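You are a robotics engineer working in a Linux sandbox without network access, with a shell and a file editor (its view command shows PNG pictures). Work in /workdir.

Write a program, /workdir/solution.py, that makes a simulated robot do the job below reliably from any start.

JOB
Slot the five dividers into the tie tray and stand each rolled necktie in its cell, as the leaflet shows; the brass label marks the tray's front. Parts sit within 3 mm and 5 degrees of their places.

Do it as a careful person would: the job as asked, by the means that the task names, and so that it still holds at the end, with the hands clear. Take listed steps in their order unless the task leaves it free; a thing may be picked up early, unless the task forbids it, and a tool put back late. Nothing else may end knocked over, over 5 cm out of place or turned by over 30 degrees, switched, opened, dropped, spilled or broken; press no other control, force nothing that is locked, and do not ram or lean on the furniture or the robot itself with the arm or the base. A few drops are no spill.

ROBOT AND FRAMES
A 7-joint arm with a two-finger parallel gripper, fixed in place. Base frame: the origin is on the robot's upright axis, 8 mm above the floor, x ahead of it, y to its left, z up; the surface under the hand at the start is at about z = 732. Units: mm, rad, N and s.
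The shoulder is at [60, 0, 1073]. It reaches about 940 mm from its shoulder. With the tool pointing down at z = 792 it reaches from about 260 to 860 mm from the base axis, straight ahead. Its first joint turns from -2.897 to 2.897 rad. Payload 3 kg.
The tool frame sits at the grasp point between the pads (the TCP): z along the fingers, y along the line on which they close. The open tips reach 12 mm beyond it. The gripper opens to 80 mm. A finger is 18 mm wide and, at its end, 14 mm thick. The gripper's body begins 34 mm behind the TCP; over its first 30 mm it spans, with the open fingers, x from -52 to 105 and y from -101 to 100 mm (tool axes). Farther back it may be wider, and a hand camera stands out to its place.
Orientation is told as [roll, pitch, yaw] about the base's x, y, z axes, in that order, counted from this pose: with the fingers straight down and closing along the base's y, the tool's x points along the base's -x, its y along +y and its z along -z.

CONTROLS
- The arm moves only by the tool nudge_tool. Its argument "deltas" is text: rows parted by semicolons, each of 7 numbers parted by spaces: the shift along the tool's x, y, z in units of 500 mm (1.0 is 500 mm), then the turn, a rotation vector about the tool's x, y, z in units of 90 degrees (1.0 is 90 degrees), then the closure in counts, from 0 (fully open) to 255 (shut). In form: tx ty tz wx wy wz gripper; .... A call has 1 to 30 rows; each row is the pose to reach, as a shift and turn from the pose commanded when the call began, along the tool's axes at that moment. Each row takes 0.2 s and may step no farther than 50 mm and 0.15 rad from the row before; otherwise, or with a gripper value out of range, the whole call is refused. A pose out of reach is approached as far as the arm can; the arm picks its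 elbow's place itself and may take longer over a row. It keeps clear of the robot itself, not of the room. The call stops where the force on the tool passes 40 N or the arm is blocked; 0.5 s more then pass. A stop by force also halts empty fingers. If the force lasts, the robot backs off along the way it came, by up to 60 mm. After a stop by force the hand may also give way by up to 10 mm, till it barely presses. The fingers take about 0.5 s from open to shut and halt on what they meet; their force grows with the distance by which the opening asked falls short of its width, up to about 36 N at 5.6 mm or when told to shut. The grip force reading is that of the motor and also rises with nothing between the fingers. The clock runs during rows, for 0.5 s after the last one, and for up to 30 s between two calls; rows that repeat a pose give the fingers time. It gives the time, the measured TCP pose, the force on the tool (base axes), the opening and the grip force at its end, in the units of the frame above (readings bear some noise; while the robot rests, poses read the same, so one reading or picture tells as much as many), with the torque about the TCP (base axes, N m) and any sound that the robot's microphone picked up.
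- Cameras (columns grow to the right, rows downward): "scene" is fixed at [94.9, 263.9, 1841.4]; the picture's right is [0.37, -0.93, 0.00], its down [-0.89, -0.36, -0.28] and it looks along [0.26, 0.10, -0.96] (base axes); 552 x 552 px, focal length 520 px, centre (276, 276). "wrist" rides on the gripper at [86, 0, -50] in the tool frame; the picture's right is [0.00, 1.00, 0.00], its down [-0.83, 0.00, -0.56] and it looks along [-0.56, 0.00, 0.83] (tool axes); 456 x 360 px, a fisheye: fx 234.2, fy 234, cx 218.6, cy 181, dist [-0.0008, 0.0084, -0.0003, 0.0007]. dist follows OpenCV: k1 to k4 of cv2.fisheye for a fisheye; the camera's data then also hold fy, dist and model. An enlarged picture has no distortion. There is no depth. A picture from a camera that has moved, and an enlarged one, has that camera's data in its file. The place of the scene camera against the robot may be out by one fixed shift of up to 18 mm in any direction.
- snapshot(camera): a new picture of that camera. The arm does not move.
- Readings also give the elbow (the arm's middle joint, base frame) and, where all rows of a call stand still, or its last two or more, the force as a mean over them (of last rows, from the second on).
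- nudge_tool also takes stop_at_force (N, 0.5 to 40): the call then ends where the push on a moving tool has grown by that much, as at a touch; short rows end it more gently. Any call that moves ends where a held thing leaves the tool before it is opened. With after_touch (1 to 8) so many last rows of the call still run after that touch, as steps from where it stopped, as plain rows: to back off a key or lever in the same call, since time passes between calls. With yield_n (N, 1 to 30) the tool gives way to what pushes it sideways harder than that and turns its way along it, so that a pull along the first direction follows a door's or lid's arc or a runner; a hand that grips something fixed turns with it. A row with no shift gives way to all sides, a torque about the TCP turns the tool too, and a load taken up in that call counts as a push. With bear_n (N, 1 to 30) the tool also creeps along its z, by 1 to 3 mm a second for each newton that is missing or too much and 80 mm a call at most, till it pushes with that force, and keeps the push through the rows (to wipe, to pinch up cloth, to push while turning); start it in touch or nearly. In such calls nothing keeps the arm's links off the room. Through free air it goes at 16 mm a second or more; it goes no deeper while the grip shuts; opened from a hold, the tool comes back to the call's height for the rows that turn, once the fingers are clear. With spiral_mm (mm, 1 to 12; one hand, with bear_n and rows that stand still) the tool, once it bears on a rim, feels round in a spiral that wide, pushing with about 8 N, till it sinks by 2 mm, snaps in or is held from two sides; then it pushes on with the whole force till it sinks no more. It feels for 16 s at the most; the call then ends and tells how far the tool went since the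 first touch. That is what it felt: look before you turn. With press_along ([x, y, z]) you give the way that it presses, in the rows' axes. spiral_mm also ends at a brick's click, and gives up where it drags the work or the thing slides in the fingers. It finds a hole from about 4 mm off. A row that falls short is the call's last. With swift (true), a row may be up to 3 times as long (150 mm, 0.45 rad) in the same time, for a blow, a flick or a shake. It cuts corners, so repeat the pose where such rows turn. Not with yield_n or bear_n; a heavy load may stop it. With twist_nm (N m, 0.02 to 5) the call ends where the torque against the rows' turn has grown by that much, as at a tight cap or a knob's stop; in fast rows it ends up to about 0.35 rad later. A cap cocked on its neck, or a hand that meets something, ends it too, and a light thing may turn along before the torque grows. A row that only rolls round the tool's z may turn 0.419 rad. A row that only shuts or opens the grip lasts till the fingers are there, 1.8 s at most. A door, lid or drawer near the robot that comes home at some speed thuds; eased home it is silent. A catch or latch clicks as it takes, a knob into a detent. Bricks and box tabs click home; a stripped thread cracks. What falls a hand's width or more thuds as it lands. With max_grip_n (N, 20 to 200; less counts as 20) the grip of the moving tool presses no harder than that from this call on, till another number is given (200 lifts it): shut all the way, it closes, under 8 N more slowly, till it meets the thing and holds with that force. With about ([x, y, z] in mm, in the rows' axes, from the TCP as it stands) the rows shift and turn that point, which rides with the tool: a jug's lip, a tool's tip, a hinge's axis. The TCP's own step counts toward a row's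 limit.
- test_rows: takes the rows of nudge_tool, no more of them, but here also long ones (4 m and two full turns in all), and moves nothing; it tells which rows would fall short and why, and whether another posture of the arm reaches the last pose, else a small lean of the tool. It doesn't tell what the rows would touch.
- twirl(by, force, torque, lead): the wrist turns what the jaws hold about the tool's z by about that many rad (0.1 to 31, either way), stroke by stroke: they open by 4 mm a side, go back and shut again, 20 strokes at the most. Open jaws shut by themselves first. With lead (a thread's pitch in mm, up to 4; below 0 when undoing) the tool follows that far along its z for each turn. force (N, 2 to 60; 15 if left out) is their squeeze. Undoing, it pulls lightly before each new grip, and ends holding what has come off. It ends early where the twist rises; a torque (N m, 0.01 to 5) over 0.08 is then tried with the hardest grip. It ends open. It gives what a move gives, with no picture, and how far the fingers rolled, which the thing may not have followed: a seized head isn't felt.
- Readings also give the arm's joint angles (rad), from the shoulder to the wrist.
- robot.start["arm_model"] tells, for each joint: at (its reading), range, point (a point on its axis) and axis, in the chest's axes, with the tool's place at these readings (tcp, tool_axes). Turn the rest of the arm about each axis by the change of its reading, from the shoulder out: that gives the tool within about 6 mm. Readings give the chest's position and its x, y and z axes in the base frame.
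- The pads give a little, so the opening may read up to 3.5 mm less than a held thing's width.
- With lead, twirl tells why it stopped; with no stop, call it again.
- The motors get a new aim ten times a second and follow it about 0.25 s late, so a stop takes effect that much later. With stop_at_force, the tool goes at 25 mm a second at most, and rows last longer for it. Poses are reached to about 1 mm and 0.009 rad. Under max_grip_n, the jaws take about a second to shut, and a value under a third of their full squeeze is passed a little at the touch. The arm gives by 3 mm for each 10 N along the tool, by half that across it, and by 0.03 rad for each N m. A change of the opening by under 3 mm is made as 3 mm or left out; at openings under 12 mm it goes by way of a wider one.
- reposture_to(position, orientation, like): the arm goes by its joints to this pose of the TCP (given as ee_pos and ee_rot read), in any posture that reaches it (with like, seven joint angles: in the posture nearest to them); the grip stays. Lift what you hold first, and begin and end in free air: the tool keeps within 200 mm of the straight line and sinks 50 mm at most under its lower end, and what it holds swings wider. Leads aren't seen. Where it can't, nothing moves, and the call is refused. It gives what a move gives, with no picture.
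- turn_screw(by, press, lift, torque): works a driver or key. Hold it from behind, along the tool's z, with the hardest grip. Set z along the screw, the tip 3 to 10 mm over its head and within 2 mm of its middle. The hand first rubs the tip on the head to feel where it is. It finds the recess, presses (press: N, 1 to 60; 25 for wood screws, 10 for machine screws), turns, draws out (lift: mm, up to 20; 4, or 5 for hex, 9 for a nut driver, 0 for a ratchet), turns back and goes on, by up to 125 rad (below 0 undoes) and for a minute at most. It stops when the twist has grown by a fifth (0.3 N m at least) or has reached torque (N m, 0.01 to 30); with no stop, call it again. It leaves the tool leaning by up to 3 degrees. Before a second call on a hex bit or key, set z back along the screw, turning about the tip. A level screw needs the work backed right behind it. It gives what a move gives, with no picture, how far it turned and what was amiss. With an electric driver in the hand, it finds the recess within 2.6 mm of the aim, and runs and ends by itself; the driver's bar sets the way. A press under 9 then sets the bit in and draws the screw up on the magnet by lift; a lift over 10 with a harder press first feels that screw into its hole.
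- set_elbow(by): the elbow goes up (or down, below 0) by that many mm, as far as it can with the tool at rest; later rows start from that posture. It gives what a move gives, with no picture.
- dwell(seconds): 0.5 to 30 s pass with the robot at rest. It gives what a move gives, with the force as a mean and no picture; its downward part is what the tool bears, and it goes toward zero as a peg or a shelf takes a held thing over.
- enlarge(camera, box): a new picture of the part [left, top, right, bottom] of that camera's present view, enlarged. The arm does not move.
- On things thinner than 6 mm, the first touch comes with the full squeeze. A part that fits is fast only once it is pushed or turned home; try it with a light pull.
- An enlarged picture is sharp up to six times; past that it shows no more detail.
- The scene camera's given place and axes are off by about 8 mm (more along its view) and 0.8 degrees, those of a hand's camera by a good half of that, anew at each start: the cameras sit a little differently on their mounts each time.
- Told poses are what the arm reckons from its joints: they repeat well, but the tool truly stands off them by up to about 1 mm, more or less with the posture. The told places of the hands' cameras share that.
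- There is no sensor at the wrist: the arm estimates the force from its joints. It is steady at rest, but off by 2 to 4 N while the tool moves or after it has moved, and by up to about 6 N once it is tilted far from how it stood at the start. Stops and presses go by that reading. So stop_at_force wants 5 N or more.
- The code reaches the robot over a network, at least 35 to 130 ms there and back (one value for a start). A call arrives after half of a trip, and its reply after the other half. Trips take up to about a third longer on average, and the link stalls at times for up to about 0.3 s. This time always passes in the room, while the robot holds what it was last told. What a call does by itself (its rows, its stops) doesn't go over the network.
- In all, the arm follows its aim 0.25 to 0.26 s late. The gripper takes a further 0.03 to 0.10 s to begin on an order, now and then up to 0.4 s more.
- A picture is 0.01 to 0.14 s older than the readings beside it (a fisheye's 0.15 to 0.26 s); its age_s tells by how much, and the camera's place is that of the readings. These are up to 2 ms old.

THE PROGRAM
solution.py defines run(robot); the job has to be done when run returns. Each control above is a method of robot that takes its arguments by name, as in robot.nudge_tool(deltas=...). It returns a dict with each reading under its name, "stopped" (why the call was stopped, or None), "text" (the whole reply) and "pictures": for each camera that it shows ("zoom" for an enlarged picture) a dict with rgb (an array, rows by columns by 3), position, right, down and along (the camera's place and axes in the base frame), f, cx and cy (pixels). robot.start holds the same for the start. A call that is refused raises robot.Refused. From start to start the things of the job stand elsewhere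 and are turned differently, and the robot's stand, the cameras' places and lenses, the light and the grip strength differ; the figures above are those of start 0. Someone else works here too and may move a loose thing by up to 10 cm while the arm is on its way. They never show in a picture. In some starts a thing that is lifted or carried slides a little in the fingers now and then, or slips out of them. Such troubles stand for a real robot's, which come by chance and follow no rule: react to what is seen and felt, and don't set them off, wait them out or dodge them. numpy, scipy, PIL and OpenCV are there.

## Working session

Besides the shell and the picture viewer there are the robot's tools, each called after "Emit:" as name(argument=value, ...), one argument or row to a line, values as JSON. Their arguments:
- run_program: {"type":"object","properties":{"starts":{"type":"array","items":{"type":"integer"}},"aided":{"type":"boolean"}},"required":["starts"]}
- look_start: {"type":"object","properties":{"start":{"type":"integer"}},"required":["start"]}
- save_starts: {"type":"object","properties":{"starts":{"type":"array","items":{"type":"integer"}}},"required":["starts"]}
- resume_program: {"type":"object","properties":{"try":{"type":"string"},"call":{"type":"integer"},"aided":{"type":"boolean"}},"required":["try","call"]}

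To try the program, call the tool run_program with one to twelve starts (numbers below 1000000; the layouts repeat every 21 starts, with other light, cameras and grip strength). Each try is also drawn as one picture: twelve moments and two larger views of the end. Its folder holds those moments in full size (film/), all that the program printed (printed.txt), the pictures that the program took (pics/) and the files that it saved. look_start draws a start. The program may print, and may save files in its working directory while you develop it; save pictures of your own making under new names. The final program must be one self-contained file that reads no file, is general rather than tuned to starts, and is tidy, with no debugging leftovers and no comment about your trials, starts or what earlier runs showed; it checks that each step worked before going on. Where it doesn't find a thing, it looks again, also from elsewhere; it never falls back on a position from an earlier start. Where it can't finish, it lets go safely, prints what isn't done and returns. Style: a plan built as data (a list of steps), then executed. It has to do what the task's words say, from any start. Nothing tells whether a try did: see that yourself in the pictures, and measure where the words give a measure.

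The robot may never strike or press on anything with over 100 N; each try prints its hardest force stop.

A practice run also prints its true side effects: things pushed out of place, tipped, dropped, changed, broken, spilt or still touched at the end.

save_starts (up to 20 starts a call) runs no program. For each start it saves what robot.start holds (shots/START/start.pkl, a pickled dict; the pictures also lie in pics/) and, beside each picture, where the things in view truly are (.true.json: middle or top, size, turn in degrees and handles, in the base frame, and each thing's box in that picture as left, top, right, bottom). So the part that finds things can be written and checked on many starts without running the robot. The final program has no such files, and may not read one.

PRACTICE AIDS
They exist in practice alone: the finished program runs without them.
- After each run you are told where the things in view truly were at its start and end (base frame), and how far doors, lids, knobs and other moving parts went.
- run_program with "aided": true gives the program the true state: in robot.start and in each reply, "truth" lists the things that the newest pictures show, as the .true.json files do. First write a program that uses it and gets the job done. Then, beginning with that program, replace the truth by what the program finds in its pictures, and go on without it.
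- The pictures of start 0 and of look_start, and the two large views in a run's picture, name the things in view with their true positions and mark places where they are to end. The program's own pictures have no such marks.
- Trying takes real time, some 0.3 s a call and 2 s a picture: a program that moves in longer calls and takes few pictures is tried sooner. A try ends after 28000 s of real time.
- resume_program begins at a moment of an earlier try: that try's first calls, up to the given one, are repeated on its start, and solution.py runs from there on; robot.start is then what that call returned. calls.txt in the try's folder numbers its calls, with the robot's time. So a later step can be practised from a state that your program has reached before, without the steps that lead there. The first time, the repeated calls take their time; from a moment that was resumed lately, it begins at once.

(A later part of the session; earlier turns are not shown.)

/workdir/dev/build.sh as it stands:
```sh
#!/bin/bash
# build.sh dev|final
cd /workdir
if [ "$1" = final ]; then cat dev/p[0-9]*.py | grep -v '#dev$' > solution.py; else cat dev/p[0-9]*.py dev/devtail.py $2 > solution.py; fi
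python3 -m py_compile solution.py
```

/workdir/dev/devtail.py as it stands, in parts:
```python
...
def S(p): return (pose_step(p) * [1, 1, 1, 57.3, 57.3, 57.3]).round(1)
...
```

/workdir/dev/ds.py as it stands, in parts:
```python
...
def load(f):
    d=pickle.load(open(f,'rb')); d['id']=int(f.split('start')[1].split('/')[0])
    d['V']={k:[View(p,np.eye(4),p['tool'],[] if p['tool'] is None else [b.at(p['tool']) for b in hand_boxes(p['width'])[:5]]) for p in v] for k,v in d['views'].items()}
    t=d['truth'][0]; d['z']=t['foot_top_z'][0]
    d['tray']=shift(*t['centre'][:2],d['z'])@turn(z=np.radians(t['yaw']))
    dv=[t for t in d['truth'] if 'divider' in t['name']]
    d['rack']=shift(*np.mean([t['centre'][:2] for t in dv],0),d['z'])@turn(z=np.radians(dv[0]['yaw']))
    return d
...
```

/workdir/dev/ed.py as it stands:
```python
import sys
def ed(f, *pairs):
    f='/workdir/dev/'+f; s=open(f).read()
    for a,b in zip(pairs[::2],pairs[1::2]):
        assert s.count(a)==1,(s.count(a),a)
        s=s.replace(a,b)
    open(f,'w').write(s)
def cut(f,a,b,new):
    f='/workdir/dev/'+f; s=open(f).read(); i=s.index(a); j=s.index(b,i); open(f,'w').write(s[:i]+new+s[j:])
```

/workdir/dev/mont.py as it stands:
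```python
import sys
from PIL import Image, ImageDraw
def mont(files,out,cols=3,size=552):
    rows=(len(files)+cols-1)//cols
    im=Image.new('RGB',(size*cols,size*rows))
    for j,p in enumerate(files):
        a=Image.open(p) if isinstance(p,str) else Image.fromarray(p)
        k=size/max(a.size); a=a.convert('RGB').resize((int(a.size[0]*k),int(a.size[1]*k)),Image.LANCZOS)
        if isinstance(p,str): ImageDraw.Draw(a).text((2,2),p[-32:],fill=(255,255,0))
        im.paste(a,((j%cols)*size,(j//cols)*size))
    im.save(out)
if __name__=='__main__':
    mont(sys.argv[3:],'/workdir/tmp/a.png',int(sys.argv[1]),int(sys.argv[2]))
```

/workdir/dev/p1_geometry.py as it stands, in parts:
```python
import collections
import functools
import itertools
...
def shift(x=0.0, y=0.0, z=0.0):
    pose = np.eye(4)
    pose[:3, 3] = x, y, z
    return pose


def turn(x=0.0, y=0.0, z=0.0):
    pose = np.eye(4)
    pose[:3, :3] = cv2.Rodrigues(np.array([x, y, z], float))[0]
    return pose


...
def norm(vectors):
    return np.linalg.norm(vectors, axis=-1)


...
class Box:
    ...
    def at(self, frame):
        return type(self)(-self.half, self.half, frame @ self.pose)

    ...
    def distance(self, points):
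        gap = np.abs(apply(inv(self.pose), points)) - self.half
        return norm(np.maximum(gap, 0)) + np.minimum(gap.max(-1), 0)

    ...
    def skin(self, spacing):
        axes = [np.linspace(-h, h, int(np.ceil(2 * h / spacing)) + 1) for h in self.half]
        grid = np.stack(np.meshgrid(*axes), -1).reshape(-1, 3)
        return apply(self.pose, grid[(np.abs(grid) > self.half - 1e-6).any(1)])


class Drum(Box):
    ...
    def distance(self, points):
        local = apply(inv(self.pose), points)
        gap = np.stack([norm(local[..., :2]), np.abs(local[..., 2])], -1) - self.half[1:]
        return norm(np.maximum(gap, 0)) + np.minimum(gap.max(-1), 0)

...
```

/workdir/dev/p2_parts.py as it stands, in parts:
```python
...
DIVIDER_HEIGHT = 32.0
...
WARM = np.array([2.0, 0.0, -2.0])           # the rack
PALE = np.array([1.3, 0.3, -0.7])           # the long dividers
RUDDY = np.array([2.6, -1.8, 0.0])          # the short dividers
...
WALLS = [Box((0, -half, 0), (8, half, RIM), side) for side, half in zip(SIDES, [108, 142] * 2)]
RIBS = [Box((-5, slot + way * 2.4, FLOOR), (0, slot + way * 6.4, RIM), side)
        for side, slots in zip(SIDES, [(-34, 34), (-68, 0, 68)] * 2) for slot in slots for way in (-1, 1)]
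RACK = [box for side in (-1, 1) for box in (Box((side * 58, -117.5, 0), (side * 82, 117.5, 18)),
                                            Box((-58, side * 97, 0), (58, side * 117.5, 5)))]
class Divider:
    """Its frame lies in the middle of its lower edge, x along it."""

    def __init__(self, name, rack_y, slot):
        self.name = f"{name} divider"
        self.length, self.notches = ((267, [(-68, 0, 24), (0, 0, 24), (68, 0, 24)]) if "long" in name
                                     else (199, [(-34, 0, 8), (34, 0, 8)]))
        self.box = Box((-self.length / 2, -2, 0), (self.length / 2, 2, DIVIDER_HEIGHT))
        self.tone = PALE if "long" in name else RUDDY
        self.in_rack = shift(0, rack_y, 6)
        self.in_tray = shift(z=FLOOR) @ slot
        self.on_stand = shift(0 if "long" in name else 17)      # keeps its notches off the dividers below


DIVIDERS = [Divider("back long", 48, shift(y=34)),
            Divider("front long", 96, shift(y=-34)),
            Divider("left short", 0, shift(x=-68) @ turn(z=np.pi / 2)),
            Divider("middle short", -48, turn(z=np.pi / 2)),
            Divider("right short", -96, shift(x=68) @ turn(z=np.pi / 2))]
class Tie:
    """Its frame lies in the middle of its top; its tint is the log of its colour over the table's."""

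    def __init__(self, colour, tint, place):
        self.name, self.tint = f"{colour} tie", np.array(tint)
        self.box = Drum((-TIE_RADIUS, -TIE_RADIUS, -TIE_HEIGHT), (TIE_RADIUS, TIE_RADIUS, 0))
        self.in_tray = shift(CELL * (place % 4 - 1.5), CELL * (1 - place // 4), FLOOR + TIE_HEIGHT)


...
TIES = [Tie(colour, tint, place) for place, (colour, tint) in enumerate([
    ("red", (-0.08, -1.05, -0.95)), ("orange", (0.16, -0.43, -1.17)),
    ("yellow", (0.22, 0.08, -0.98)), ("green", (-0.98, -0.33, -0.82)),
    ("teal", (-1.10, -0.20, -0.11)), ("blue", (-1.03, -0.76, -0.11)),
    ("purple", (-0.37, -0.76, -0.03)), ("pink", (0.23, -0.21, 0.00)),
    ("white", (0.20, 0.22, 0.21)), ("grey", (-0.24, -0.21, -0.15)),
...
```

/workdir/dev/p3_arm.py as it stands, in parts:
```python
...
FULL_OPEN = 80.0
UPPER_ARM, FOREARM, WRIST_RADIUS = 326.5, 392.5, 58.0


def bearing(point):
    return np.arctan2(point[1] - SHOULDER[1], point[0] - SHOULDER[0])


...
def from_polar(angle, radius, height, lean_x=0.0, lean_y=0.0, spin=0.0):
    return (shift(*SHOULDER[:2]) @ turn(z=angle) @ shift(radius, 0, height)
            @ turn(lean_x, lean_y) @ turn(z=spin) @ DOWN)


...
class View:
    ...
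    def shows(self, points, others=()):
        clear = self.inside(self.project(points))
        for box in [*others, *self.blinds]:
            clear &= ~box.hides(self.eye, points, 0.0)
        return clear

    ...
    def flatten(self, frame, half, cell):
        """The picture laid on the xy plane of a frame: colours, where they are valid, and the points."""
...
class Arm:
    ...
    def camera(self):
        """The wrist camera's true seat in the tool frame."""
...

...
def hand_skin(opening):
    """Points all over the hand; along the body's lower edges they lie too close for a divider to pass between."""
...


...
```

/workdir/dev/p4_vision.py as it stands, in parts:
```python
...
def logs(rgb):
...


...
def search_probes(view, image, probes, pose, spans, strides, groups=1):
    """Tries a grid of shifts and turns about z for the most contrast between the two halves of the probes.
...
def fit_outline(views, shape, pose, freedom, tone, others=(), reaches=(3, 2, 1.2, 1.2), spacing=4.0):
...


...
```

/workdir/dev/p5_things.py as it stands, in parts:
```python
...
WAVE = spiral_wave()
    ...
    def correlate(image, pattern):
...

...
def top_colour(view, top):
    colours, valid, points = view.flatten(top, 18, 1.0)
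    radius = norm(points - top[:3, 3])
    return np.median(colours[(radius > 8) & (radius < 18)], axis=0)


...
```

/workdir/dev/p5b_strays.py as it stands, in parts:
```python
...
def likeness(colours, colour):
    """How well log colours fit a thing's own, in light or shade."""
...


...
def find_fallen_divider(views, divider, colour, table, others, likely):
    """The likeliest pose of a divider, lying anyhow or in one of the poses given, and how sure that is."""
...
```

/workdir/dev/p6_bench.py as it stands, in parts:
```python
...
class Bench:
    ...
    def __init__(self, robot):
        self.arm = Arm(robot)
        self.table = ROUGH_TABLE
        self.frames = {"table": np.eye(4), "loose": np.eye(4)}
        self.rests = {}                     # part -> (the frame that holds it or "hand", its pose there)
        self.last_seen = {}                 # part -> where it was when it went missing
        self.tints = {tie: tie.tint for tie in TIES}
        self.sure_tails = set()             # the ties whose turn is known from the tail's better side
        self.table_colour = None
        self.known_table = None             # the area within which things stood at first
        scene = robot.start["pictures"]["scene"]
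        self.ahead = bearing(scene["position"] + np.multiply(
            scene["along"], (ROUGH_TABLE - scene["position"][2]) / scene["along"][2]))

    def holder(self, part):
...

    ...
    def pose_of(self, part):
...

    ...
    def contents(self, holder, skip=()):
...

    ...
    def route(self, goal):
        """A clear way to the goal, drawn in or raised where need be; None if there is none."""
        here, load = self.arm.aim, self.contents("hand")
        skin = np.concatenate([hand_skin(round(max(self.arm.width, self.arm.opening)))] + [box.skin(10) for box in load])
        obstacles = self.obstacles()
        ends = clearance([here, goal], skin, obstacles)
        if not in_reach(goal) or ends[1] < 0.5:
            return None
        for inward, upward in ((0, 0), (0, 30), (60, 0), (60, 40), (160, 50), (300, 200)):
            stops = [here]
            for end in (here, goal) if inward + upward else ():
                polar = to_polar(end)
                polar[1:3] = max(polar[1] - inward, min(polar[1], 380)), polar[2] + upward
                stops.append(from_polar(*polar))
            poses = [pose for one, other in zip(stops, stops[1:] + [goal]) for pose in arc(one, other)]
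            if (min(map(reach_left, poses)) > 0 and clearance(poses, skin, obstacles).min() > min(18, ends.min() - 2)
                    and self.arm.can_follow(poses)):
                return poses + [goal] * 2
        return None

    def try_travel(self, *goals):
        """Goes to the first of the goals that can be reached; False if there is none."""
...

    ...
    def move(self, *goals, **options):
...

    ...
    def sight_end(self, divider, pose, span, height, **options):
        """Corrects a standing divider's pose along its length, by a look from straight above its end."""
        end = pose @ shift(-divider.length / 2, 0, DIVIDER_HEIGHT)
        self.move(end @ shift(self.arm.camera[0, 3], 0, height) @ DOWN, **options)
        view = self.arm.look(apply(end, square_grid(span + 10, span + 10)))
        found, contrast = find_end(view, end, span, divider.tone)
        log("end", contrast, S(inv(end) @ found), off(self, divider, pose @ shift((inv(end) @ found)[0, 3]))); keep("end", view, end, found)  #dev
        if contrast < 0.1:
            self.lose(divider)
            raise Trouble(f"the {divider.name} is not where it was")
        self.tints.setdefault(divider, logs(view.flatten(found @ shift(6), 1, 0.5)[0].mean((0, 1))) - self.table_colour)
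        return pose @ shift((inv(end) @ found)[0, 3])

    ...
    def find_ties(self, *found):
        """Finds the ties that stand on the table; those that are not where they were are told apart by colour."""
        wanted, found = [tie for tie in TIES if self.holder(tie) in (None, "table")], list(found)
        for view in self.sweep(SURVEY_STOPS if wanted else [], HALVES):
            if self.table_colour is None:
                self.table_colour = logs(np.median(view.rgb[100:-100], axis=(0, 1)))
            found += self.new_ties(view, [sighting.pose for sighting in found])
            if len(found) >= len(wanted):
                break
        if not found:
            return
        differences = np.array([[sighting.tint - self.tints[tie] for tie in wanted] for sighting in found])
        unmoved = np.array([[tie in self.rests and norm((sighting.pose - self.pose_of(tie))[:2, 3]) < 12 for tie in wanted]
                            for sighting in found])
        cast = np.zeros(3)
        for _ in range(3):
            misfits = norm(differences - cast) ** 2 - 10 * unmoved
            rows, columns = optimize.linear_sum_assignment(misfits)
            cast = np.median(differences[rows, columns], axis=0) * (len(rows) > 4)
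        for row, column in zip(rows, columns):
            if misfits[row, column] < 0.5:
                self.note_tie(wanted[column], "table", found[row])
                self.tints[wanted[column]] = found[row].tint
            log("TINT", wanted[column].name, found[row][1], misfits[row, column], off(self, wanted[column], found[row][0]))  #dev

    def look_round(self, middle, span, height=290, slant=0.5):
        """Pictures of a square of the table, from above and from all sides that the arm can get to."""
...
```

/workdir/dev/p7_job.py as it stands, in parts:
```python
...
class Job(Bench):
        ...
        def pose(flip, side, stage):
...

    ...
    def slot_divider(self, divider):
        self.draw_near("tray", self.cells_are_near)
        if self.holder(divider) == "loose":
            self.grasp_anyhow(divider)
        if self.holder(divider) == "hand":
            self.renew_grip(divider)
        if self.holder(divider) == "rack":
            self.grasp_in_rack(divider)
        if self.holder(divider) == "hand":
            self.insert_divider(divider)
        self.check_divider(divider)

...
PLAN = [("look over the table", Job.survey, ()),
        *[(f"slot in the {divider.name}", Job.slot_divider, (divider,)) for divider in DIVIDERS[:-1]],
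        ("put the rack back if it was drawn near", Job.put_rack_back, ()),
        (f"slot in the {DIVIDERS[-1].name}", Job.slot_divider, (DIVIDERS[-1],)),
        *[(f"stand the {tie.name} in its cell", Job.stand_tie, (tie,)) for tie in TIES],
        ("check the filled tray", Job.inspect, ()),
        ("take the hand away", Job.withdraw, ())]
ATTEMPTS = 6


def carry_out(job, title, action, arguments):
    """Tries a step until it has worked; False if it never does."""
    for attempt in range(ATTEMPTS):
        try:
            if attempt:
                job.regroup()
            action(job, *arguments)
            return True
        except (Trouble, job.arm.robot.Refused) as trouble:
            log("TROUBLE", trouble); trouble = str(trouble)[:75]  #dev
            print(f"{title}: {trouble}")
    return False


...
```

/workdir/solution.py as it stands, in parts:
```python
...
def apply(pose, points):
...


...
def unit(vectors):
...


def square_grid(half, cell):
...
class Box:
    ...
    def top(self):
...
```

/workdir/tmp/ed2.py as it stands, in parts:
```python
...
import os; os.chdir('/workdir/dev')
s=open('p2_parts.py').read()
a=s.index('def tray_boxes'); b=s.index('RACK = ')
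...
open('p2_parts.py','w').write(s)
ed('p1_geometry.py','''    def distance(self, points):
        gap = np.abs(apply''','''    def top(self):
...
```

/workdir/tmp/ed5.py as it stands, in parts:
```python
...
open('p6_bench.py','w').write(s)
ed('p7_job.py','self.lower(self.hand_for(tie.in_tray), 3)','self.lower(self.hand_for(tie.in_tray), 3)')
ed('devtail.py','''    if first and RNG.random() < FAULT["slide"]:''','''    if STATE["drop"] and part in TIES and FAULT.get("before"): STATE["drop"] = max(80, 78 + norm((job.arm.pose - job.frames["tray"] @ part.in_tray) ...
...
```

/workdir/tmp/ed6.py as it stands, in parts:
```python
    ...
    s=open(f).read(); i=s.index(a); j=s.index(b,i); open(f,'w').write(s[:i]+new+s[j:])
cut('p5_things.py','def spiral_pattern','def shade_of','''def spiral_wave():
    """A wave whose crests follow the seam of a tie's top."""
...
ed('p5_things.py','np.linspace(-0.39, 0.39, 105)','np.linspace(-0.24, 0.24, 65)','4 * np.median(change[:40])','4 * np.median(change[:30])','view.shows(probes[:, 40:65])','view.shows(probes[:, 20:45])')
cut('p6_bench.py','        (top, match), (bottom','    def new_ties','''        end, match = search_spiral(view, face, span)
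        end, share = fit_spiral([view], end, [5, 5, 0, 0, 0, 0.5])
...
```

View /workdir/runs/032_start209/film.png

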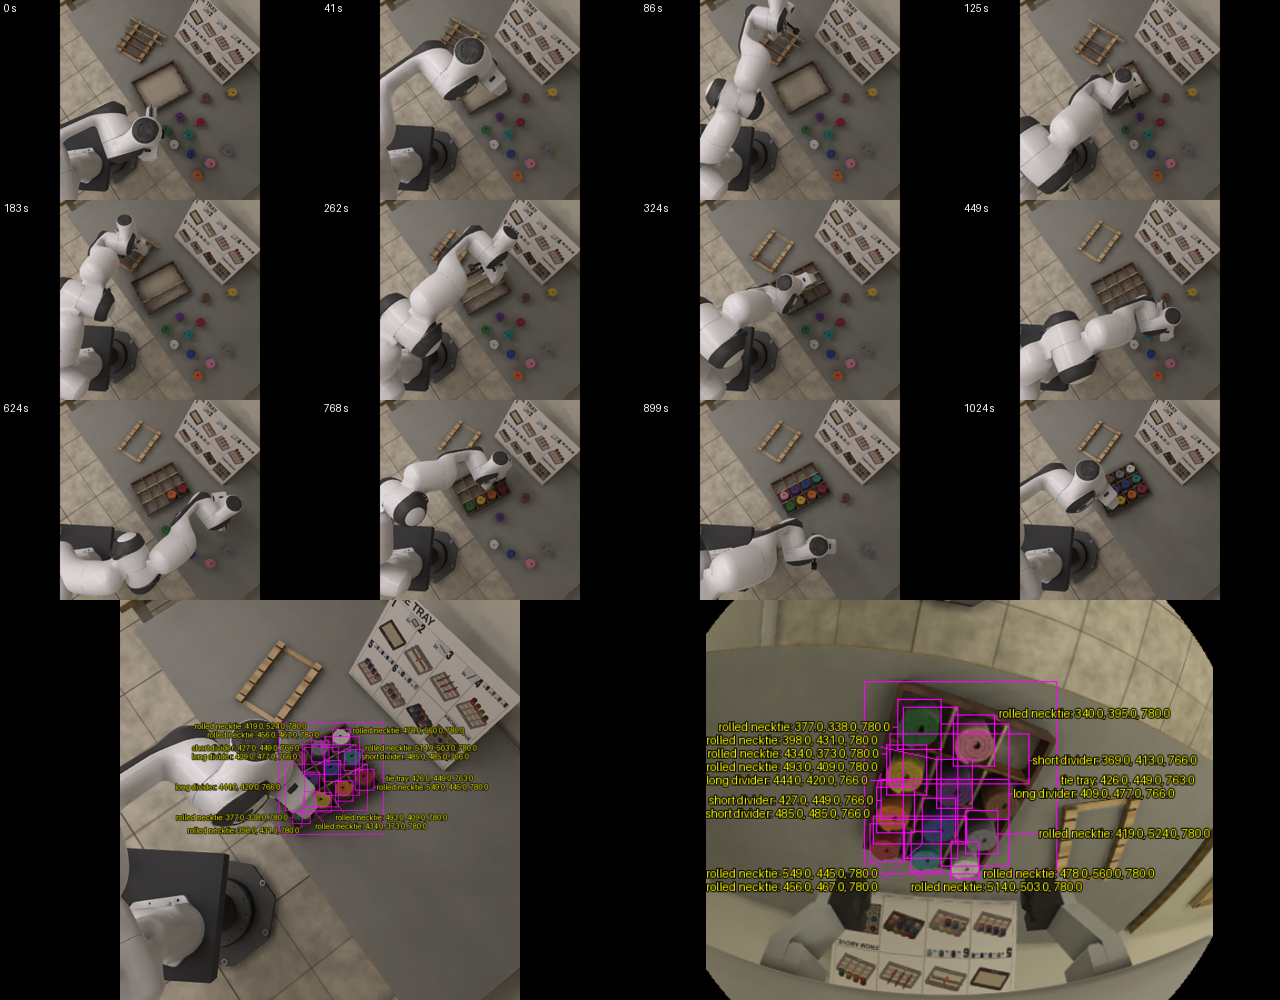

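```bash
cd /workdir && dev/build.sh final && cat > tmp/lint.py <<'E'
import ast,re,collections,builtins
src=open('/workdir/solution.py').read(); tree=ast.parse(src)
loads=collections.Counter([n.id for n in ast.walk(tree) if isinstance(n,ast.Name) and isinstance(n.ctx,ast.Load)]+[n.attr for n in ast.walk(tree) if isinstance(n,ast.Attribute) and isinstance(n.ctx,ast.Load)])
defined=set(dir(builtins))
for n in ast.walk(tree):
    if isinstance(n,(ast.FunctionDef,ast.ClassDef)):
        defined.add(n.name)
        if not loads[n.name] and n.name not in('run','__init__'): print('unused def',n.name)
    if isinstance(n,ast.Attribute) and isinstance(n.ctx,ast.Store) and not loads[n.attr]: print('unused attr',n.attr)
    if isinstance(n,(ast.Import,ast.ImportFrom)):
        for a in n.names:
            defined.add(a.asname or a.name)
            if not loads[a.asname or a.name]: print('unused import',a.name)
    if isinstance(n,ast.Name) and isinstance(n.ctx,ast.Store): defined.add(n.id)
    if isinstance(n,ast.arg): defined.add(n.arg)
    if isinstance(n,ast.FunctionDef):
        L={m.id for m in ast.walk(n) if isinstance(m,ast.Name) and isinstance(m.ctx,ast.Load)}
        St={m.id for m in ast.walk(n) if isinstance(m,ast.Name) and isinstance(m.ctx,ast.Store)}|{a.arg for a in n.args.args}
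        if St-L-{'_','self'}: print('unused in',n.name,St-L-{'_','self'})
for n in tree.body:
    if isinstance(n,ast.Assign):
        for t in n.targets:
            for m in ast.walk(t):
                if isinstance(m,ast.Name) and not loads[m.id]: print('unused const',m.id)
print('undefined',{n.id for n in ast.walk(tree) if isinstance(n,ast.Name)}-defined)
L=src.split('\n'); print(len(L),'lines; long:',[(i+1,len(l)) for i,l in enumerate(L) if len(l)>124])
E
python3 tmp/lint.py; cat dev/p4_vision.py | sed -n '1,200p' | grep -v '#dev$' | sed '/^def calibrate/,/^$/d;/^def measure_outline/,/^$/d;/^def fit_outline/,/^$/d'; grep -v '#dev$' dev/p5b_strays.py
```

```text
unused in leaflet_probes {'probes'}
unused in top_colour {'valid'}
unused in find_fallen_divider {'rough', 'share'}
undefined {'trouble'}
1822 lines; long: [(234, 125), (708, 127), (711, 127), (754, 128), (1042, 125), (1098, 129), (1240, 129), (1278, 125), (1359, 129), (1495, 128), (1669, 126)]
# ---------------------------------------------------------------- fitting outlines to pictures

def logs(rgb):
    return np.log(rgb + 8.0)


def outline(boxes, eye, spacing):
    """Points on the boxes' outlines, with the direction along and the direction outward."""
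    points, along, out = [], [], []
    for box in boxes:
        local, axes = apply(inv(box.pose), eye), box.pose[:3, :3].T
        for i, one, other in itertools.product(range(3), (-1, 1), (-1, 1)):
            j, k = (i + 1) % 3, (i + 2) % 3
            if (one * local[j] > box.half[j]) == (other * local[k] > box.half[k]) or box.half[i] < 1.5:
                continue
            count = max(int(2 * box.half[i] / spacing), 2)
            marks = np.linspace(-1, 1, count) * (box.half[i] - min(3, 0.65 * box.half[i]))
            edge = (box.pose[:3, 3] + one * box.half[j] * axes[j] + other * box.half[k] * axes[k]
                    + marks[:, None] * axes[i])
            normal = unit(np.cross(axes[i], edge[0] - eye))
            points.append(edge)
            along += [axes[i]] * count
            out += [normal * np.sign(normal @ (one * axes[j] + other * axes[k]))] * count
    return np.concatenate(points), np.array(along), np.array(out)


def visible_outline(view, boxes, others, reach, spacing):
    points, along, out = outline(boxes, view.eye, spacing)
    clear = view.inside(view.project(points + reach * out)) & view.inside(view.project(points - reach * out))
    behind = view.eye + 8 * (points + 1.5 * out - view.eye)
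    for box in boxes:
        clear &= ~box.hides(view.eye, behind, 0.3)
    for box in [*others, *view.blinds]:
        clear &= ~box.hides(view.eye, behind, 2.5)
    return points[clear], along[clear], out[clear]


def search_probes(view, image, probes, pose, spans, strides, groups=1):
    """Tries a grid of shifts and turns about z for the most contrast between the two halves of the probes.

    In a colour image any difference counts. Of probes that are dealt out to several groups, the weakest group counts.
    """
    *lines, yaws = [np.arange(-round(span / stride), round(span / stride) + 1) * stride
                    for span, stride in zip(spans, strides)]
    grid = np.array(list(itertools.product(*lines)))
    best = -np.inf, pose
    for yaw, moves in itertools.product(yaws, np.array_split(grid, len(grid) // 300 + 1)):
        pixels = view.project(apply(pose @ turn(z=yaw), probes) + (moves @ pose[:3, :3].T)[:, None])
        contrast = np.subtract(*np.split(view.sample(pixels, image), 2, axis=1))
        contrast = np.tanh(1.3 * contrast if image.ndim == 2 else 3 * norm(contrast))
        contrast *= np.logical_and(*np.split(view.inside(pixels), 2, axis=1))
        scores = contrast.reshape(len(moves), -1, groups).mean(1).min(1)
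        if scores.max() > best[0]:
            best = scores.max(), pose @ shift(*moves[scores.argmax()]) @ turn(z=yaw)
    return best[1], best[0]


def search_outline(view, shape, pose, spans, strides, tone, others=()):
    depth = 0.75 + 0.55 * strides[0]
    points, _, out = visible_outline(view, placed(shape, pose), others, depth, 9.0)
    if len(points) < 12:
        return pose, 0.0
    probes = apply(inv(pose), np.concatenate([points - depth * out, points + depth * out]))
    return search_probes(view, view.soft if tone is None else view.soft @ np.float32(tone), probes, pose, spans, strides)



def leverage(frame, points, out):
    """How a small step of the frame moves outline points outward."""
    axes = frame[:3, :3]
    return np.hstack([out @ axes, np.cross(points - frame[:3, 3], out) @ axes])


def fit_pose(measure, pose, freedom, reaches):
    """The pose that agrees best with measured offsets, and the share of them that it explains."""
    prior = np.diag(1 / np.maximum(freedom, 1e-6) ** 2)
    total = np.zeros(6)
    for reach in reaches:
        points, out, offset, noise = (np.concatenate(part) for part in zip(*measure(pose, reach)))
        if len(points) < 12:
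            return pose, 0.0
        slope, step = leverage(pose, points, out), np.zeros(6)
        for scale in (1, 0.6, 0.35, 0.25, 0.25):
            width = np.maximum(scale * reach, 2 * noise)
            weight = 1 / (noise * (1 + ((offset - slope @ step) / width) ** 2)) ** 2
            step = np.linalg.solve(slope.T @ (slope * weight[:, None]) + prior,
                                   slope.T @ (weight * offset) - prior @ total)
        pose, total = pose @ step_pose(step), total + step
    return pose, np.mean(np.abs(offset - slope @ step) < 0.3 + 2 * noise)



def peaks(scores, gap, count):
    """Rows and columns of the highest local maxima."""
    found = np.argwhere(scores == ndimage.maximum_filter(scores, gap))
    return found[np.argsort(-scores[tuple(found.T)])[:count]]


def find_shape(view, shape, table, tone, others=()):
    """Looks for a shape anywhere on the table; returns its likeliest pose and the contrast there."""
    middle = view.on_level(np.full(2, len(view.rgb) / 2), table + 20)
    colours, valid, points = view.flatten(shift(*middle), 520, 4)
    image = logs(colours) @ tone
    image = (np.clip(image - np.median(image[valid]), 0, 0.7) * valid).astype(np.float32)
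    yaws = np.arange(0, 2 * np.pi, 0.09)
    scores = []
    for yaw in yaws:
        grid = apply(turn(z=-yaw), square_grid(184, 4))
        gap = np.min([box.distance(grid + [0, 0, box.pose[2, 3]]) for box in shape], axis=0)
        cover = (gap < 3).astype(np.float32)
        scores.append(cv2.filter2D(image, -1, blur(cover, 1) - blur(cover, 4), borderType=cv2.BORDER_CONSTANT))
    scores = np.array(scores)
    guesses = [shift(*points[row, column, :2], table) @ turn(z=yaws[scores[:, row, column].argmax()] + flip)
               for row, column in peaks(scores.max(0), 7, 3) for flip in (0, np.pi)]
    return max((search_outline(view, shape, guess, (12, 12, 0, 0.06), (3, 3, 1, 0.03), tone, others)
                for guess in guesses), key=lambda found: found[1])



# ---------------------------------------------------------------- parts that have fallen, in any pose

def likeness(colours, colour):
    """How well log colours fit a thing's own, in light or shade."""
    gap = colours - colour
    light = gap.mean(-1)
    hue_spread = 0.12 + 0.2 * norm(colour - colour.mean())
    return np.exp(-0.5 * ((norm(gap - light[..., None]) / hue_spread) ** 2 + (light / 0.7) ** 2))


def border_score(view, inner, outer, colour):
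    """For rows of point pairs: how surely the inner ones lie on a thing of that colour and the outer ones beside it."""
    inner, outer = view.project(inner), view.project(outer)
    own, beside = view.sample(inner, view.soft), view.sample(outer, view.soft)
    return (likeness(own, colour) * np.tanh(3 * norm(own - beside)) * view.inside(inner) * view.inside(outer)).mean(1)


def spot_lumps(views, colour, middle, span, others):
    """Points within a span round a point of the table where all views show a lump of a tie's size and that colour."""
    angles = np.arange(20)[:, None] * np.pi / 10

    def scores(centres, within, beyond):
        total = 0
        for view in views:
            ray = unit(centres - view.eye)[:, None]
            side = unit(np.cross(ray, [1, 0, 0]))
            out = np.cos(angles) * side + np.sin(angles) * np.cross(ray, side)
            total += border_score(view, centres[:, None] + within * out, centres[:, None] + beyond * out, colour)
        return total / max(len(views), 2)

    grid = (square_grid(span, span / 25)[:, :, None] + np.outer(np.arange(24, 100, 5), [0, 0, 1]) + middle).reshape(-1, 3)
    grid = grid[np.min([box.distance(grid) for box in others], axis=0) > 17]
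    fits, lumps = np.mean([scores(grid, *radii) for radii in ((14, 40), (20, 44), (26, 38))], axis=0), []
    while len(lumps) < 4 and fits.max() > 0.15:
        lumps.append(grid[fits.argmax()])
        fits[norm(grid - lumps[-1]) < 55] = 0
    return lumps


def join_ends(views, ends):
    """The pose of the tie whose end was roughly found in each view, and the share of its seam that fits."""
    rays = [unit(end[:3, 3] - view.eye) for view, end in zip(views, ends)]
    weights = [1.003 * np.eye(3) - np.outer(ray, ray) for ray in rays]
    crossing = np.linalg.solve(sum(weights), sum(weight @ end[:3, 3] for weight, end in zip(weights, ends)))
    end, share = fit_spiral(views, shift(*crossing - ends[0][:3, 3]) @ ends[0], [3, 3, 3, 0.1, 0.1, 0.5])
    return tie_behind(end, views[0].eye), share


def find_fallen_tie(views, centre, colour, others):
    """The pose of the tie near a point, by the spiral on whichever end shows; None if there is none."""
    guesses = []
    for tilt in np.linspace(0.05, np.pi / 2, 11):
        for heading in np.linspace(0, 2 * np.pi, round(44 * np.sin(tilt)), endpoint=False):
            face = shift(*centre) @ turn(z=heading) @ turn(y=tilt) @ shift(z=TIE_HEIGHT / 2)
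            found = [(*search_spiral(view, face, 24), view) for view in views if unit(apply(inv(face), view.eye))[2] > 0.25]
            for way in (-1, 1):
                alike = [(match, view, end) for end, match, view in sorted(found, key=lambda found: -found[1])
                         if match > 0.38 and way * end[:3, 2] @ face[:3, 2] > 0 and view.shows(end[None, :3, 3], others)[0]
                         and likeness(logs(top_colour(view, end)), colour) > 0.1]
                guesses += [list(zip(*alike))] if alike else []
    for matches, views, ends in sorted(guesses, key=lambda guess: -norm(np.square(guess[0])))[:3]:
        pose, share = join_ends(views, ends)
        if norm(np.square(matches)) > 0.2 and share > 0.55:
            return pose
    return None


def straight_edges(views, colour, table):
    """Long edges of that colour in the first view, placed in space by the other views; the surest first."""
    top, found = views[0], []
    heights = table + np.array(list(itertools.product(np.arange(1, 85, 1.5), repeat=2)))
    shares = np.linspace(0.05, 0.95, 10)[:, None]
    for tone in (np.full(3, 0.6), WARM):
        image = np.clip(128 + 70 * (top.soft - colour) @ tone, 0, 255).astype(np.uint8)
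        segments = cv2.createLineSegmentDetector().detect(image)[0]
        for pixels in [] if segments is None else segments.reshape(-1, 2, 2):
            ends = top.on_level(pixels, heights[..., None])
            ends = ends[np.abs(unit(ends[:, 1] - ends[:, 0])[:, 2]) < 0.6]
            points = ends[:, :1] + shares * (ends[:, 1:] - ends[:, :1])
            for side in (-2, 2) if norm(ends[0, 1] - ends[0, 0]) > 40 else ():
                out = side * unit(np.cross(ends[:, 1:] - ends[:, :1], [0, 0, 1]))
                if border_score(top, (points - out)[:1], (points + out)[:1], colour)[0] > 0.2:
                    scores = sum(border_score(view, points - out, points + out, colour) for view in views)
                    found.append((scores.max(), ends[scores.argmax()]))
    return [ends for _, ends in sorted(found, key=lambda edge: -edge[0])]


def divider_score(views, divider, poses, colour, depth):
    half, poses = divider.length / 2, np.array(poses)
    inner, outer = (np.array([(x, 0, z) for x in np.linspace(8 - half, half - 8, 12) for z in (-out, 32 + out)]
                             + [(side * (half + out), 0, z) for side in (-1, 1) for z in (6, 13, 19, 26)])
                    @ poses[:, :3, :3].transpose(0, 2, 1) + poses[:, None, :3, 3] for out in (-depth, depth))
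    return np.mean([border_score(view, inner, outer, colour) for view in views], axis=0)


def outline_score(views, box, colour, others):
    """Like border_score, for as much of a box's outline as the other things leave in sight."""
    total, seen = 0.0, 0
    for view in views:
        points, _, out = visible_outline(view, [box], others, 2, 6.0)
        if len(points):
            total += len(points) * border_score(view, (points - 1.5 * out)[None], (points + 1.5 * out)[None], colour)[0]
            seen += len(points)
    return total / max(seen, 25 * len(views))


def find_fallen_divider(views, divider, colour, table, others, likely):
    """The likeliest pose of a divider, lying anyhow or in one of the poses given, and how sure that is."""
    if len(views) < 2:
        return likely[0], 0.0
    guesses = [(1.0, pose) for pose in likely]
    edges = [ends for ends in straight_edges(views, colour, table)
             if min(box.distance(np.linspace(*ends, 5)[1:4]).max() for box in others) > 1.5]
    for first, last in edges[:16]:
        frame = shift(*(first + last) / 2) @ turn(*Rotation.align_vectors([last - first], [[1, 0, 0]])[0].as_rotvec())
        play = abs(divider.length - norm(last - first)) / 2 + 4
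        rolls = [frame @ turn(x=roll) for roll in np.arange(0, 2 * np.pi, 0.1)]
        poses = np.concatenate([rolls @ shift(x, y) for x in np.arange(-play, play, 4) for y in (-2, 2)])
        scores = divider_score(views, divider, poses, colour, 3)
        guesses.append((scores.max(), poses[scores.argmax()]))
    best, core = (likely[0], 0.0), divider.box.skin(8) * [1, 0, 1]
    for rough, pose in sorted(guesses, key=lambda guess: -guess[0])[:8]:
        pose, share = fit_outline(views, [divider.box], pose, [5, 5, 5, 0.2, 0.05, 0.05], None, others)
        score = outline_score(views, divider.box.at(pose), colour, others)
        buried = np.min([box.distance(apply(pose, core)) for box in others], axis=0) < 0
        if score > best[1] and buried.mean() < 0.2:
            best = pose, score
    notches = np.array(divider.notches)[:, None] + np.outer([-4, 0, 4], [0, 0, 1])
    ways = [best[0], best[0] @ shift(z=DIVIDER_HEIGHT) @ turn(x=np.pi)]
    cuts = [np.mean([border_score(view, apply(way, notches + [x, 0, 0]), apply(way, notches), colour)
                     * view.shows(apply(way, divider.notches), others) for view in views for x in (-7, 7)])
            + 0.05 * way[2, 2] for way in ways]
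    return ways[np.argmax(cuts)], best[1]
```

```bash
cd /workdir && cat > tmp/t43.py <<'E'
exec(open('/workdir/dev/ds.py').read())
R={'long':[],'short':[]}
for d in sorted(glob.glob('runs/02[6-9]*')+glob.glob('runs/03*')):
    f=sorted(glob.glob(d+'/state*.pkl'),key=lambda f:int(f.split('state')[1][:-4]))
    try: t=pickle.load(open(f[-1],'rb'))[3]
    except Exception: continue
    for k,v in t.items():
        if 'divider' in k: R[k.split()[1]].append(v)
for k,v in R.items():
    v=np.array(v); m=np.median(v,0); print(k,len(v),m,v.std(0),np.percentile(likeness(v,m),[2,10,25,50]))
E
python3 tmp/t43.py
```

```text
long 44 [ 0.19  0.08 -0.14] [0.14 0.14 0.14] [0.84 0.89 0.93 0.96]
short 63 [-0.02 -0.38 -0.7 ] [0.13 0.14 0.14] [0.71 0.81 0.88 0.94]
```

```bash
cd /workdir && python3 - <<'E'
import sys; sys.path.insert(0,'dev')
from ed import *
ed('p2_parts.py','''        self.tone = PALE if "long" in name else RUDDY
''','''        self.tone = PALE if "long" in name else RUDDY
        self.tint = np.array((0.19, 0.08, -0.14) if "long" in name else (-0.02, -0.38, -0.7))
''','''"""Its frame lies in the middle of its lower edge, x along it."""''','''"""Its frame lies in the middle of its lower edge, x along it; its tint is the log of its colour over the table's."""''',
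'''"""Its frame lies in the middle of its top; its tint is the log of its colour over the table's."""''','''"""Its frame lies in the middle of its top, with the tail toward -x."""''')
ed('p6_bench.py','{tie: tie.tint for tie in TIES}','{part: part.tint for part in DIVIDERS + TIES}',
'''        self.tints.setdefault(divider, logs(view.flatten(found @ shift(6), 1, 0.5)[0].mean((0, 1))) - self.table_colour)
''','''        if self.holder(divider) == "rack":
            self.tints[divider] = logs(view.flatten(found @ shift(6), 1, 0.5)[0].mean((0, 1))) - self.table_colour
''')
ed('p5_things.py','colours, valid, points = view.flatten(top, 18, 1.0)','colours, _, points = view.flatten(top, 18, 1.0)')
ed('p7_job.py','''        except (Trouble, job.arm.robot.Refused) as trouble:''','''        except (Trouble, job.arm.robot.Refused, *FAILED_FITS) as trouble:''','''ATTEMPTS = 6
''','''ATTEMPTS = 6
FAILED_FITS = (ValueError, LookupError, cv2.error)      # what a picture that shows too little may lead to
''')
E
grep -n -E "rough|share" dev/p5b_strays.py | cut -c1-200; dev/build.sh final; awk 'length>120{print FILENAME":"FNR": "$0}' dev/p*.py | grep -v '#dev$' | wc -l;  awk 'length>124{print FILENAME":"FNR": "$0}' dev/p*.py | grep -v '#dev$'
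```

```text
42:    """The pose of the tie whose end was roughly found in each view, and the share of its seam that fits."""
46:    end, share = fit_spiral(views, shift(*crossing - ends[0][:3, 3]) @ ends[0], [3, 3, 3, 0.1, 0.1, 0.5])
47:    return tie_behind(end, views[0].eye), share
63:        pose, share = join_ends(views, ends)
64:        log("   spiral", np.round(matches, 2), share, S(pose))  #dev
65:        if norm(np.square(matches)) > 0.2 and share > 0.55:
74:    shares = np.linspace(0.05, 0.95, 10)[:, None]
81:            points = ends[:, :1] + shares * (ends[:, 1:] - ends[:, :1])
124:    for rough, pose in sorted(guesses, key=lambda guess: -guess[0])[:8]:
125:        pose, share = fit_outline(views, [divider.box], pose, [5, 5, 5, 0.2, 0.05, 0.05], None, others)
128:        log("   divider guess", S(pose), rough, share, score, buried.mean())  #dev
25
dev/p3_arm.py:54:     return np.arcsin(-wrist[2] / span) + np.arccos((span ** 2 + FOREARM ** 2 - UPPER_ARM ** 2) / (2 * span * FOREARM)) + 0.21
dev/p5_things.py:105:     echoes = [1j * correlate(detail, wave.imag) - correlate(detail, wave.real) for wave in (WAVE, WAVE[::-1])] / np.sqrt(power)
dev/p5_things.py:108:     return shift(*middle - frame[:3, 3]) @ frame @ turn(x=np.pi * mirrored) @ turn(z=np.angle(echoes[best])), abs(echoes[best])
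dev/p5_things.py:151:     return fit_pose(lambda guess, reach: [measure_seam(view, guess, reach) for view in views], end, freedom, [2.5, 2, 1.5, 1.5])
dev/p6_bench.py:130:             if self.try_travel(from_polar(self.ahead + angle, radius, self.table + height, 0, lean - 0.15 * (radius > 690))):
dev/p6_bench.py:192:         if contrast < 0.3 or share < (0.72 if name == "tray" else 0.4) or norm((pose - self.frames[name])[:3, 3]) > 8 + 2 * span:
dev/p6_bench.py:344:                 if part.box.at(self.frames[holder] @ slot).distance(part.box.at(pose).skin(300)).max() < play and pose[2, 2] > 0:
dev/p7_job.py:25: RIM_STANDS = [turn(z=flip) @ shift(x, 0, RIM) @ turn(z=np.pi / 2) for x in (12, -24, -56, -75.5, -96) for flip in (0, np.pi)]
dev/p7_job.py:106:         grips = [grip for grip in grips if all((place @ grip)[2, 2] < -0.3 and in_reach(place @ grip, 0.03) for place in places)]
dev/p7_job.py:244:             if all(in_reach(hand, 0.15) and self.room([hand], stage[1], divider)[0] > 1 for hand, stage in zip(hands, TIPPING)):
dev/p7_job.py:422:         """Stands the held tie on a free spot or, if the grip does not allow that, lays it there with its top to the robot."""
```

```bash
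cd /workdir && python3 - <<'E'
import sys; sys.path.insert(0,'dev')
from ed import *
ed('p5b_strays.py','for rough, pose in','for _, pose in','pose, share = fit_outline(views, [divider.box]','pose, _ = fit_outline(views, [divider.box]','S(pose), rough, share, score','S(pose), score')
ed('p3_arm.py','''    return np.arcsin(-wrist[2] / span) + np.arccos((span ** 2 + FOREARM ** 2 - UPPER_ARM ** 2) / (2 * span * FOREARM)) + 0.21''','''    bend = np.arccos((span ** 2 + FOREARM ** 2 - UPPER_ARM ** 2) / (2 * span * FOREARM))
    return np.arcsin(-wrist[2] / span) + bend + FOREARM_CRANK''','''392.5, 58.0
''','''392.5, 58.0
FOREARM_CRANK = 0.21                        # angle between the forearm's axis and the line from elbow to wrist
''')
ed('p5_things.py','''    echoes = [1j * correlate(detail, wave.imag) - correlate(detail, wave.real) for wave in (WAVE, WAVE[::-1])] / np.sqrt(power)''','''    echoes = [1j * correlate(detail, wave.imag) - correlate(detail, wave.real)
              for wave in (WAVE, WAVE[::-1])] / np.sqrt(power)''',
'''    return shift(*middle - frame[:3, 3]) @ frame @ turn(x=np.pi * mirrored) @ turn(z=np.angle(echoes[best])), abs(echoes[best])''','''    end = shift(*middle - frame[:3, 3]) @ frame @ turn(x=np.pi * mirrored) @ turn(z=np.angle(echoes[best]))
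    return end, abs(echoes[best])''',
'''for view in views], end, freedom, [2.5, 2, 1.5, 1.5])''','''for view in views],
                    end, freedom, [2.5, 2, 1.5, 1.5])''')
ed('p6_bench.py','''            if self.try_travel(from_polar(self.ahead + angle, radius, self.table + height, 0, lean - 0.15 * (radius > 690))):''','''            hand = from_polar(self.ahead + angle, radius, self.table + height, 0, lean - 0.15 * (radius > 690))
            if self.try_travel(hand):''',
'''        if contrast < 0.3 or share < (0.72 if name == "tray" else 0.4) or norm((pose - self.frames[name])[:3, 3]) > 8 + 2 * span:''','''        moved = norm((pose - self.frames[name])[:3, 3])
        if contrast < 0.3 or share < (0.72 if name == "tray" else 0.4) or moved > 8 + 2 * span:''',
'''                if part.box.at(self.frames[holder] @ slot).distance(part.box.at(pose).skin(300)).max() < play and pose[2, 2] > 0:''','''                miss = part.box.at(self.frames[holder] @ slot).distance(part.box.at(pose).skin(300)).max()
                if miss < play and pose[2, 2] > 0:''')
ed('p7_job.py','''@ turn(z=np.pi / 2) for x in (12, -24''','''@ turn(z=np.pi / 2)
              for x in (12, -24''',
'''for grip in grips if all((place @ grip)''','''for grip in grips
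                 if all((place @ grip)''',
'''divider)[0] > 1 for hand, stage in''','''divider)[0] > 1
                   for hand, stage in''',
'''Stands the held tie on a free spot or, if the grip does not allow that, lays it there with its top to the robot.''','''Stands the held tie on a free spot or, if the grip forbids that, lays it there, top to the robot.''')
ed('p1_geometry.py','import collections\n','''"""Slots the dividers into the tie tray and stands the rolled ties in their cells, as the leaflet shows.

All things are found with the wrist camera. PLAN, at the end, lists the steps. Each step checks its own result,
and after a mishap it is tried again once everything has been found anew.
"""
import collections
''')
E
awk 'length>120{print FILENAME":"FNR": "$0}' dev/p*.py | grep -v '#dev$' | cut -d/ -f2-
```

```text
p2_parts.py:24:     """Its frame lies in the middle of its lower edge, x along it; its tint is the log of its colour over the table's."""
p3_arm.py:212:         pixels = unit(corners) * np.arctan(norm(corners))[..., None] * self.lens["f"] + [self.lens["cx"], self.lens["cy"]]
p4_vision.py:64:     return search_probes(view, view.soft if tone is None else view.soft @ np.float32(tone), probes, pose, spans, strides)
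p5b_strays.py:31:     grid = (square_grid(span, span / 25)[:, :, None] + np.outer(np.arange(24, 100, 5), [0, 0, 1]) + middle).reshape(-1, 3)
p5b_strays.py:56:             found = [(*search_spiral(view, face, 24), view) for view in views if unit(apply(inv(face), view.eye))[2] > 0.25]
p5b_strays.py:59:                          if match > 0.38 and way * end[:3, 2] @ face[:3, 2] > 0 and view.shows(end[None, :3, 3], others)[0]
p6_bench.py:78:         skin = np.concatenate([hand_skin(round(max(self.arm.width, self.arm.opening)))] + [box.skin(10) for box in load])
p6_bench.py:121:             pose = shift(*eye - apply(hand, self.arm.mount[:3, 3]) - apply(turn(z=bearing(target)), [inward, 0, 0])) @ hand
p6_bench.py:186:         shape, tone = ([box.top() for box in WALLS + RIBS + dividers], None) if name == "tray" else (RACK + dividers, WARM)
p6_bench.py:289:         unmoved = np.array([[tie in self.rests and norm((sighting.pose - self.pose_of(tie))[:2, 3]) < 12 for tie in wanted]
p6_bench.py:322:         pose, _ = find_fallen_divider(self.look_round(place, 200), divider, colour, self.table, self.obstacles(), likely)
p7_job.py:114:         effort = (0.5 * np.abs(polar[..., 5]) + 6 * norm(polar[..., 3:5])).sum(0) + 0.01 * norm(np.array(grips)[:, :3, 3])
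p7_job.py:151:             self.move(*[shift(z=rise) @ start for rise in (2, 5, 9, 15) if start[2, 3] + rise < end[2, 3]], end, pace=15)
p7_job.py:346:         ends = [self.pose_of(divider) @ turn(z=flip) @ shift(-divider.length / 2, 0, DIVIDER_HEIGHT) for flip in (0, np.pi)]
```

```bash
cd /workdir && python3 - <<'E'
import sys; sys.path.insert(0,'dev')
from ed import *
ed('p2_parts.py',"x along it; its tint is the log of its colour over the table's.","x along it. A tint is the log of a colour over the table's.")
ed('p3_arm.py','''        pixels = unit(corners) * np.arctan(norm(corners))[..., None] * self.lens["f"] + [self.lens["cx"], self.lens["cy"]]''','''        centre = self.lens["cx"], self.lens["cy"]
        pixels = unit(corners) * np.arctan(norm(corners))[..., None] * self.lens["f"] + centre''')
ed('p4_vision.py','''    return search_probes(view, view.soft if tone is None else view.soft @ np.float32(tone), probes, pose, spans, strides)''','''    image = view.soft if tone is None else view.soft @ np.float32(tone)
    return search_probes(view, image, probes, pose, spans, strides)''')
ed('p5b_strays.py','''    grid = (square_grid(span, span / 25)[:, :, None] + np.outer(np.arange(24, 100, 5), [0, 0, 1]) + middle).reshape(-1, 3)''','''    levels = np.outer(np.arange(24, 100, 5), [0, 0, 1])
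    grid = (square_grid(span, span / 25)[:, :, None] + levels + middle).reshape(-1, 3)''',
'''view) for view in views if unit(apply''','''view) for view in views
                     if unit(apply''',
''' > 0 and view.shows(end[None, :3, 3], others)[0]''',''' > 0
                         and view.shows(end[None, :3, 3], others)[0]''')
ed('p6_bench.py','''        here, load = self.arm.aim, self.contents("hand")
        skin = np.concatenate([hand_skin(round(max(self.arm.width, self.arm.opening)))] + [box.skin(10) for box in load])''','''        here, load = self.arm.aim, [box.skin(10) for box in self.contents("hand")]
        skin = np.concatenate([hand_skin(round(max(self.arm.width, self.arm.opening)))] + load)''',
'''            pose = shift(*eye - apply(hand, self.arm.mount[:3, 3]) - apply(turn(z=bearing(target)), [inward, 0, 0])) @ hand''','''            eye -= apply(turn(z=bearing(target)), [inward, 0, 0])
            pose = shift(*eye - apply(hand, self.arm.mount[:3, 3])) @ hand''',
'''        shape, tone = ([box.top() for box in WALLS + RIBS + dividers], None) if name == "tray" else (RACK + dividers, WARM)''','''        if name == "tray":
            shape, tone, least = [box.top() for box in WALLS + RIBS + dividers], None, 0.72
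        else:
            shape, tone, least = RACK + dividers, WARM, 0.4''','share < (0.72 if name == "tray" else 0.4)','share < least',
'''< 12 for tie in wanted]
                            for sighting in found])''','''< 12
                             for tie in wanted] for sighting in found])''',
'''        pose, _ = find_fallen_divider(self.look_round(place, 200), divider''','''        views = self.look_round(place, 200)
        pose, _ = find_fallen_divider(views, divider''')
ed('p7_job.py','''.sum(0) + 0.01 * norm(np.array(grips)[:, :3, 3])''','''.sum(0)
        effort += 0.01 * norm(np.array(grips)[:, :3, 3])''',
'''            self.move(*[shift(z=rise) @ start for rise in (2, 5, 9, 15) if start[2, 3] + rise < end[2, 3]], end, pace=15)''','''            gently = [shift(z=rise) @ start for rise in (2, 5, 9, 15) if start[2, 3] + rise < end[2, 3]]
            self.move(*gently, end, pace=15)''',
'''        ends = [self.pose_of(divider) @ turn(z=flip) @ shift(-divider.length / 2, 0, DIVIDER_HEIGHT) for flip in (0, np.pi)]
        for end in ends:
''','''        for flip in (0, np.pi):
            end = self.pose_of(divider) @ turn(z=flip) @ shift(-divider.length / 2, 0, DIVIDER_HEIGHT)
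''')
E
dev/build.sh final; python3 tmp/lint.py; cp solution.py tmp/final_v1.py; dev/build.sh dev
```

```text
unused in leaflet_probes {'probes'}
undefined {'trouble'}
1853 lines; long: []
```

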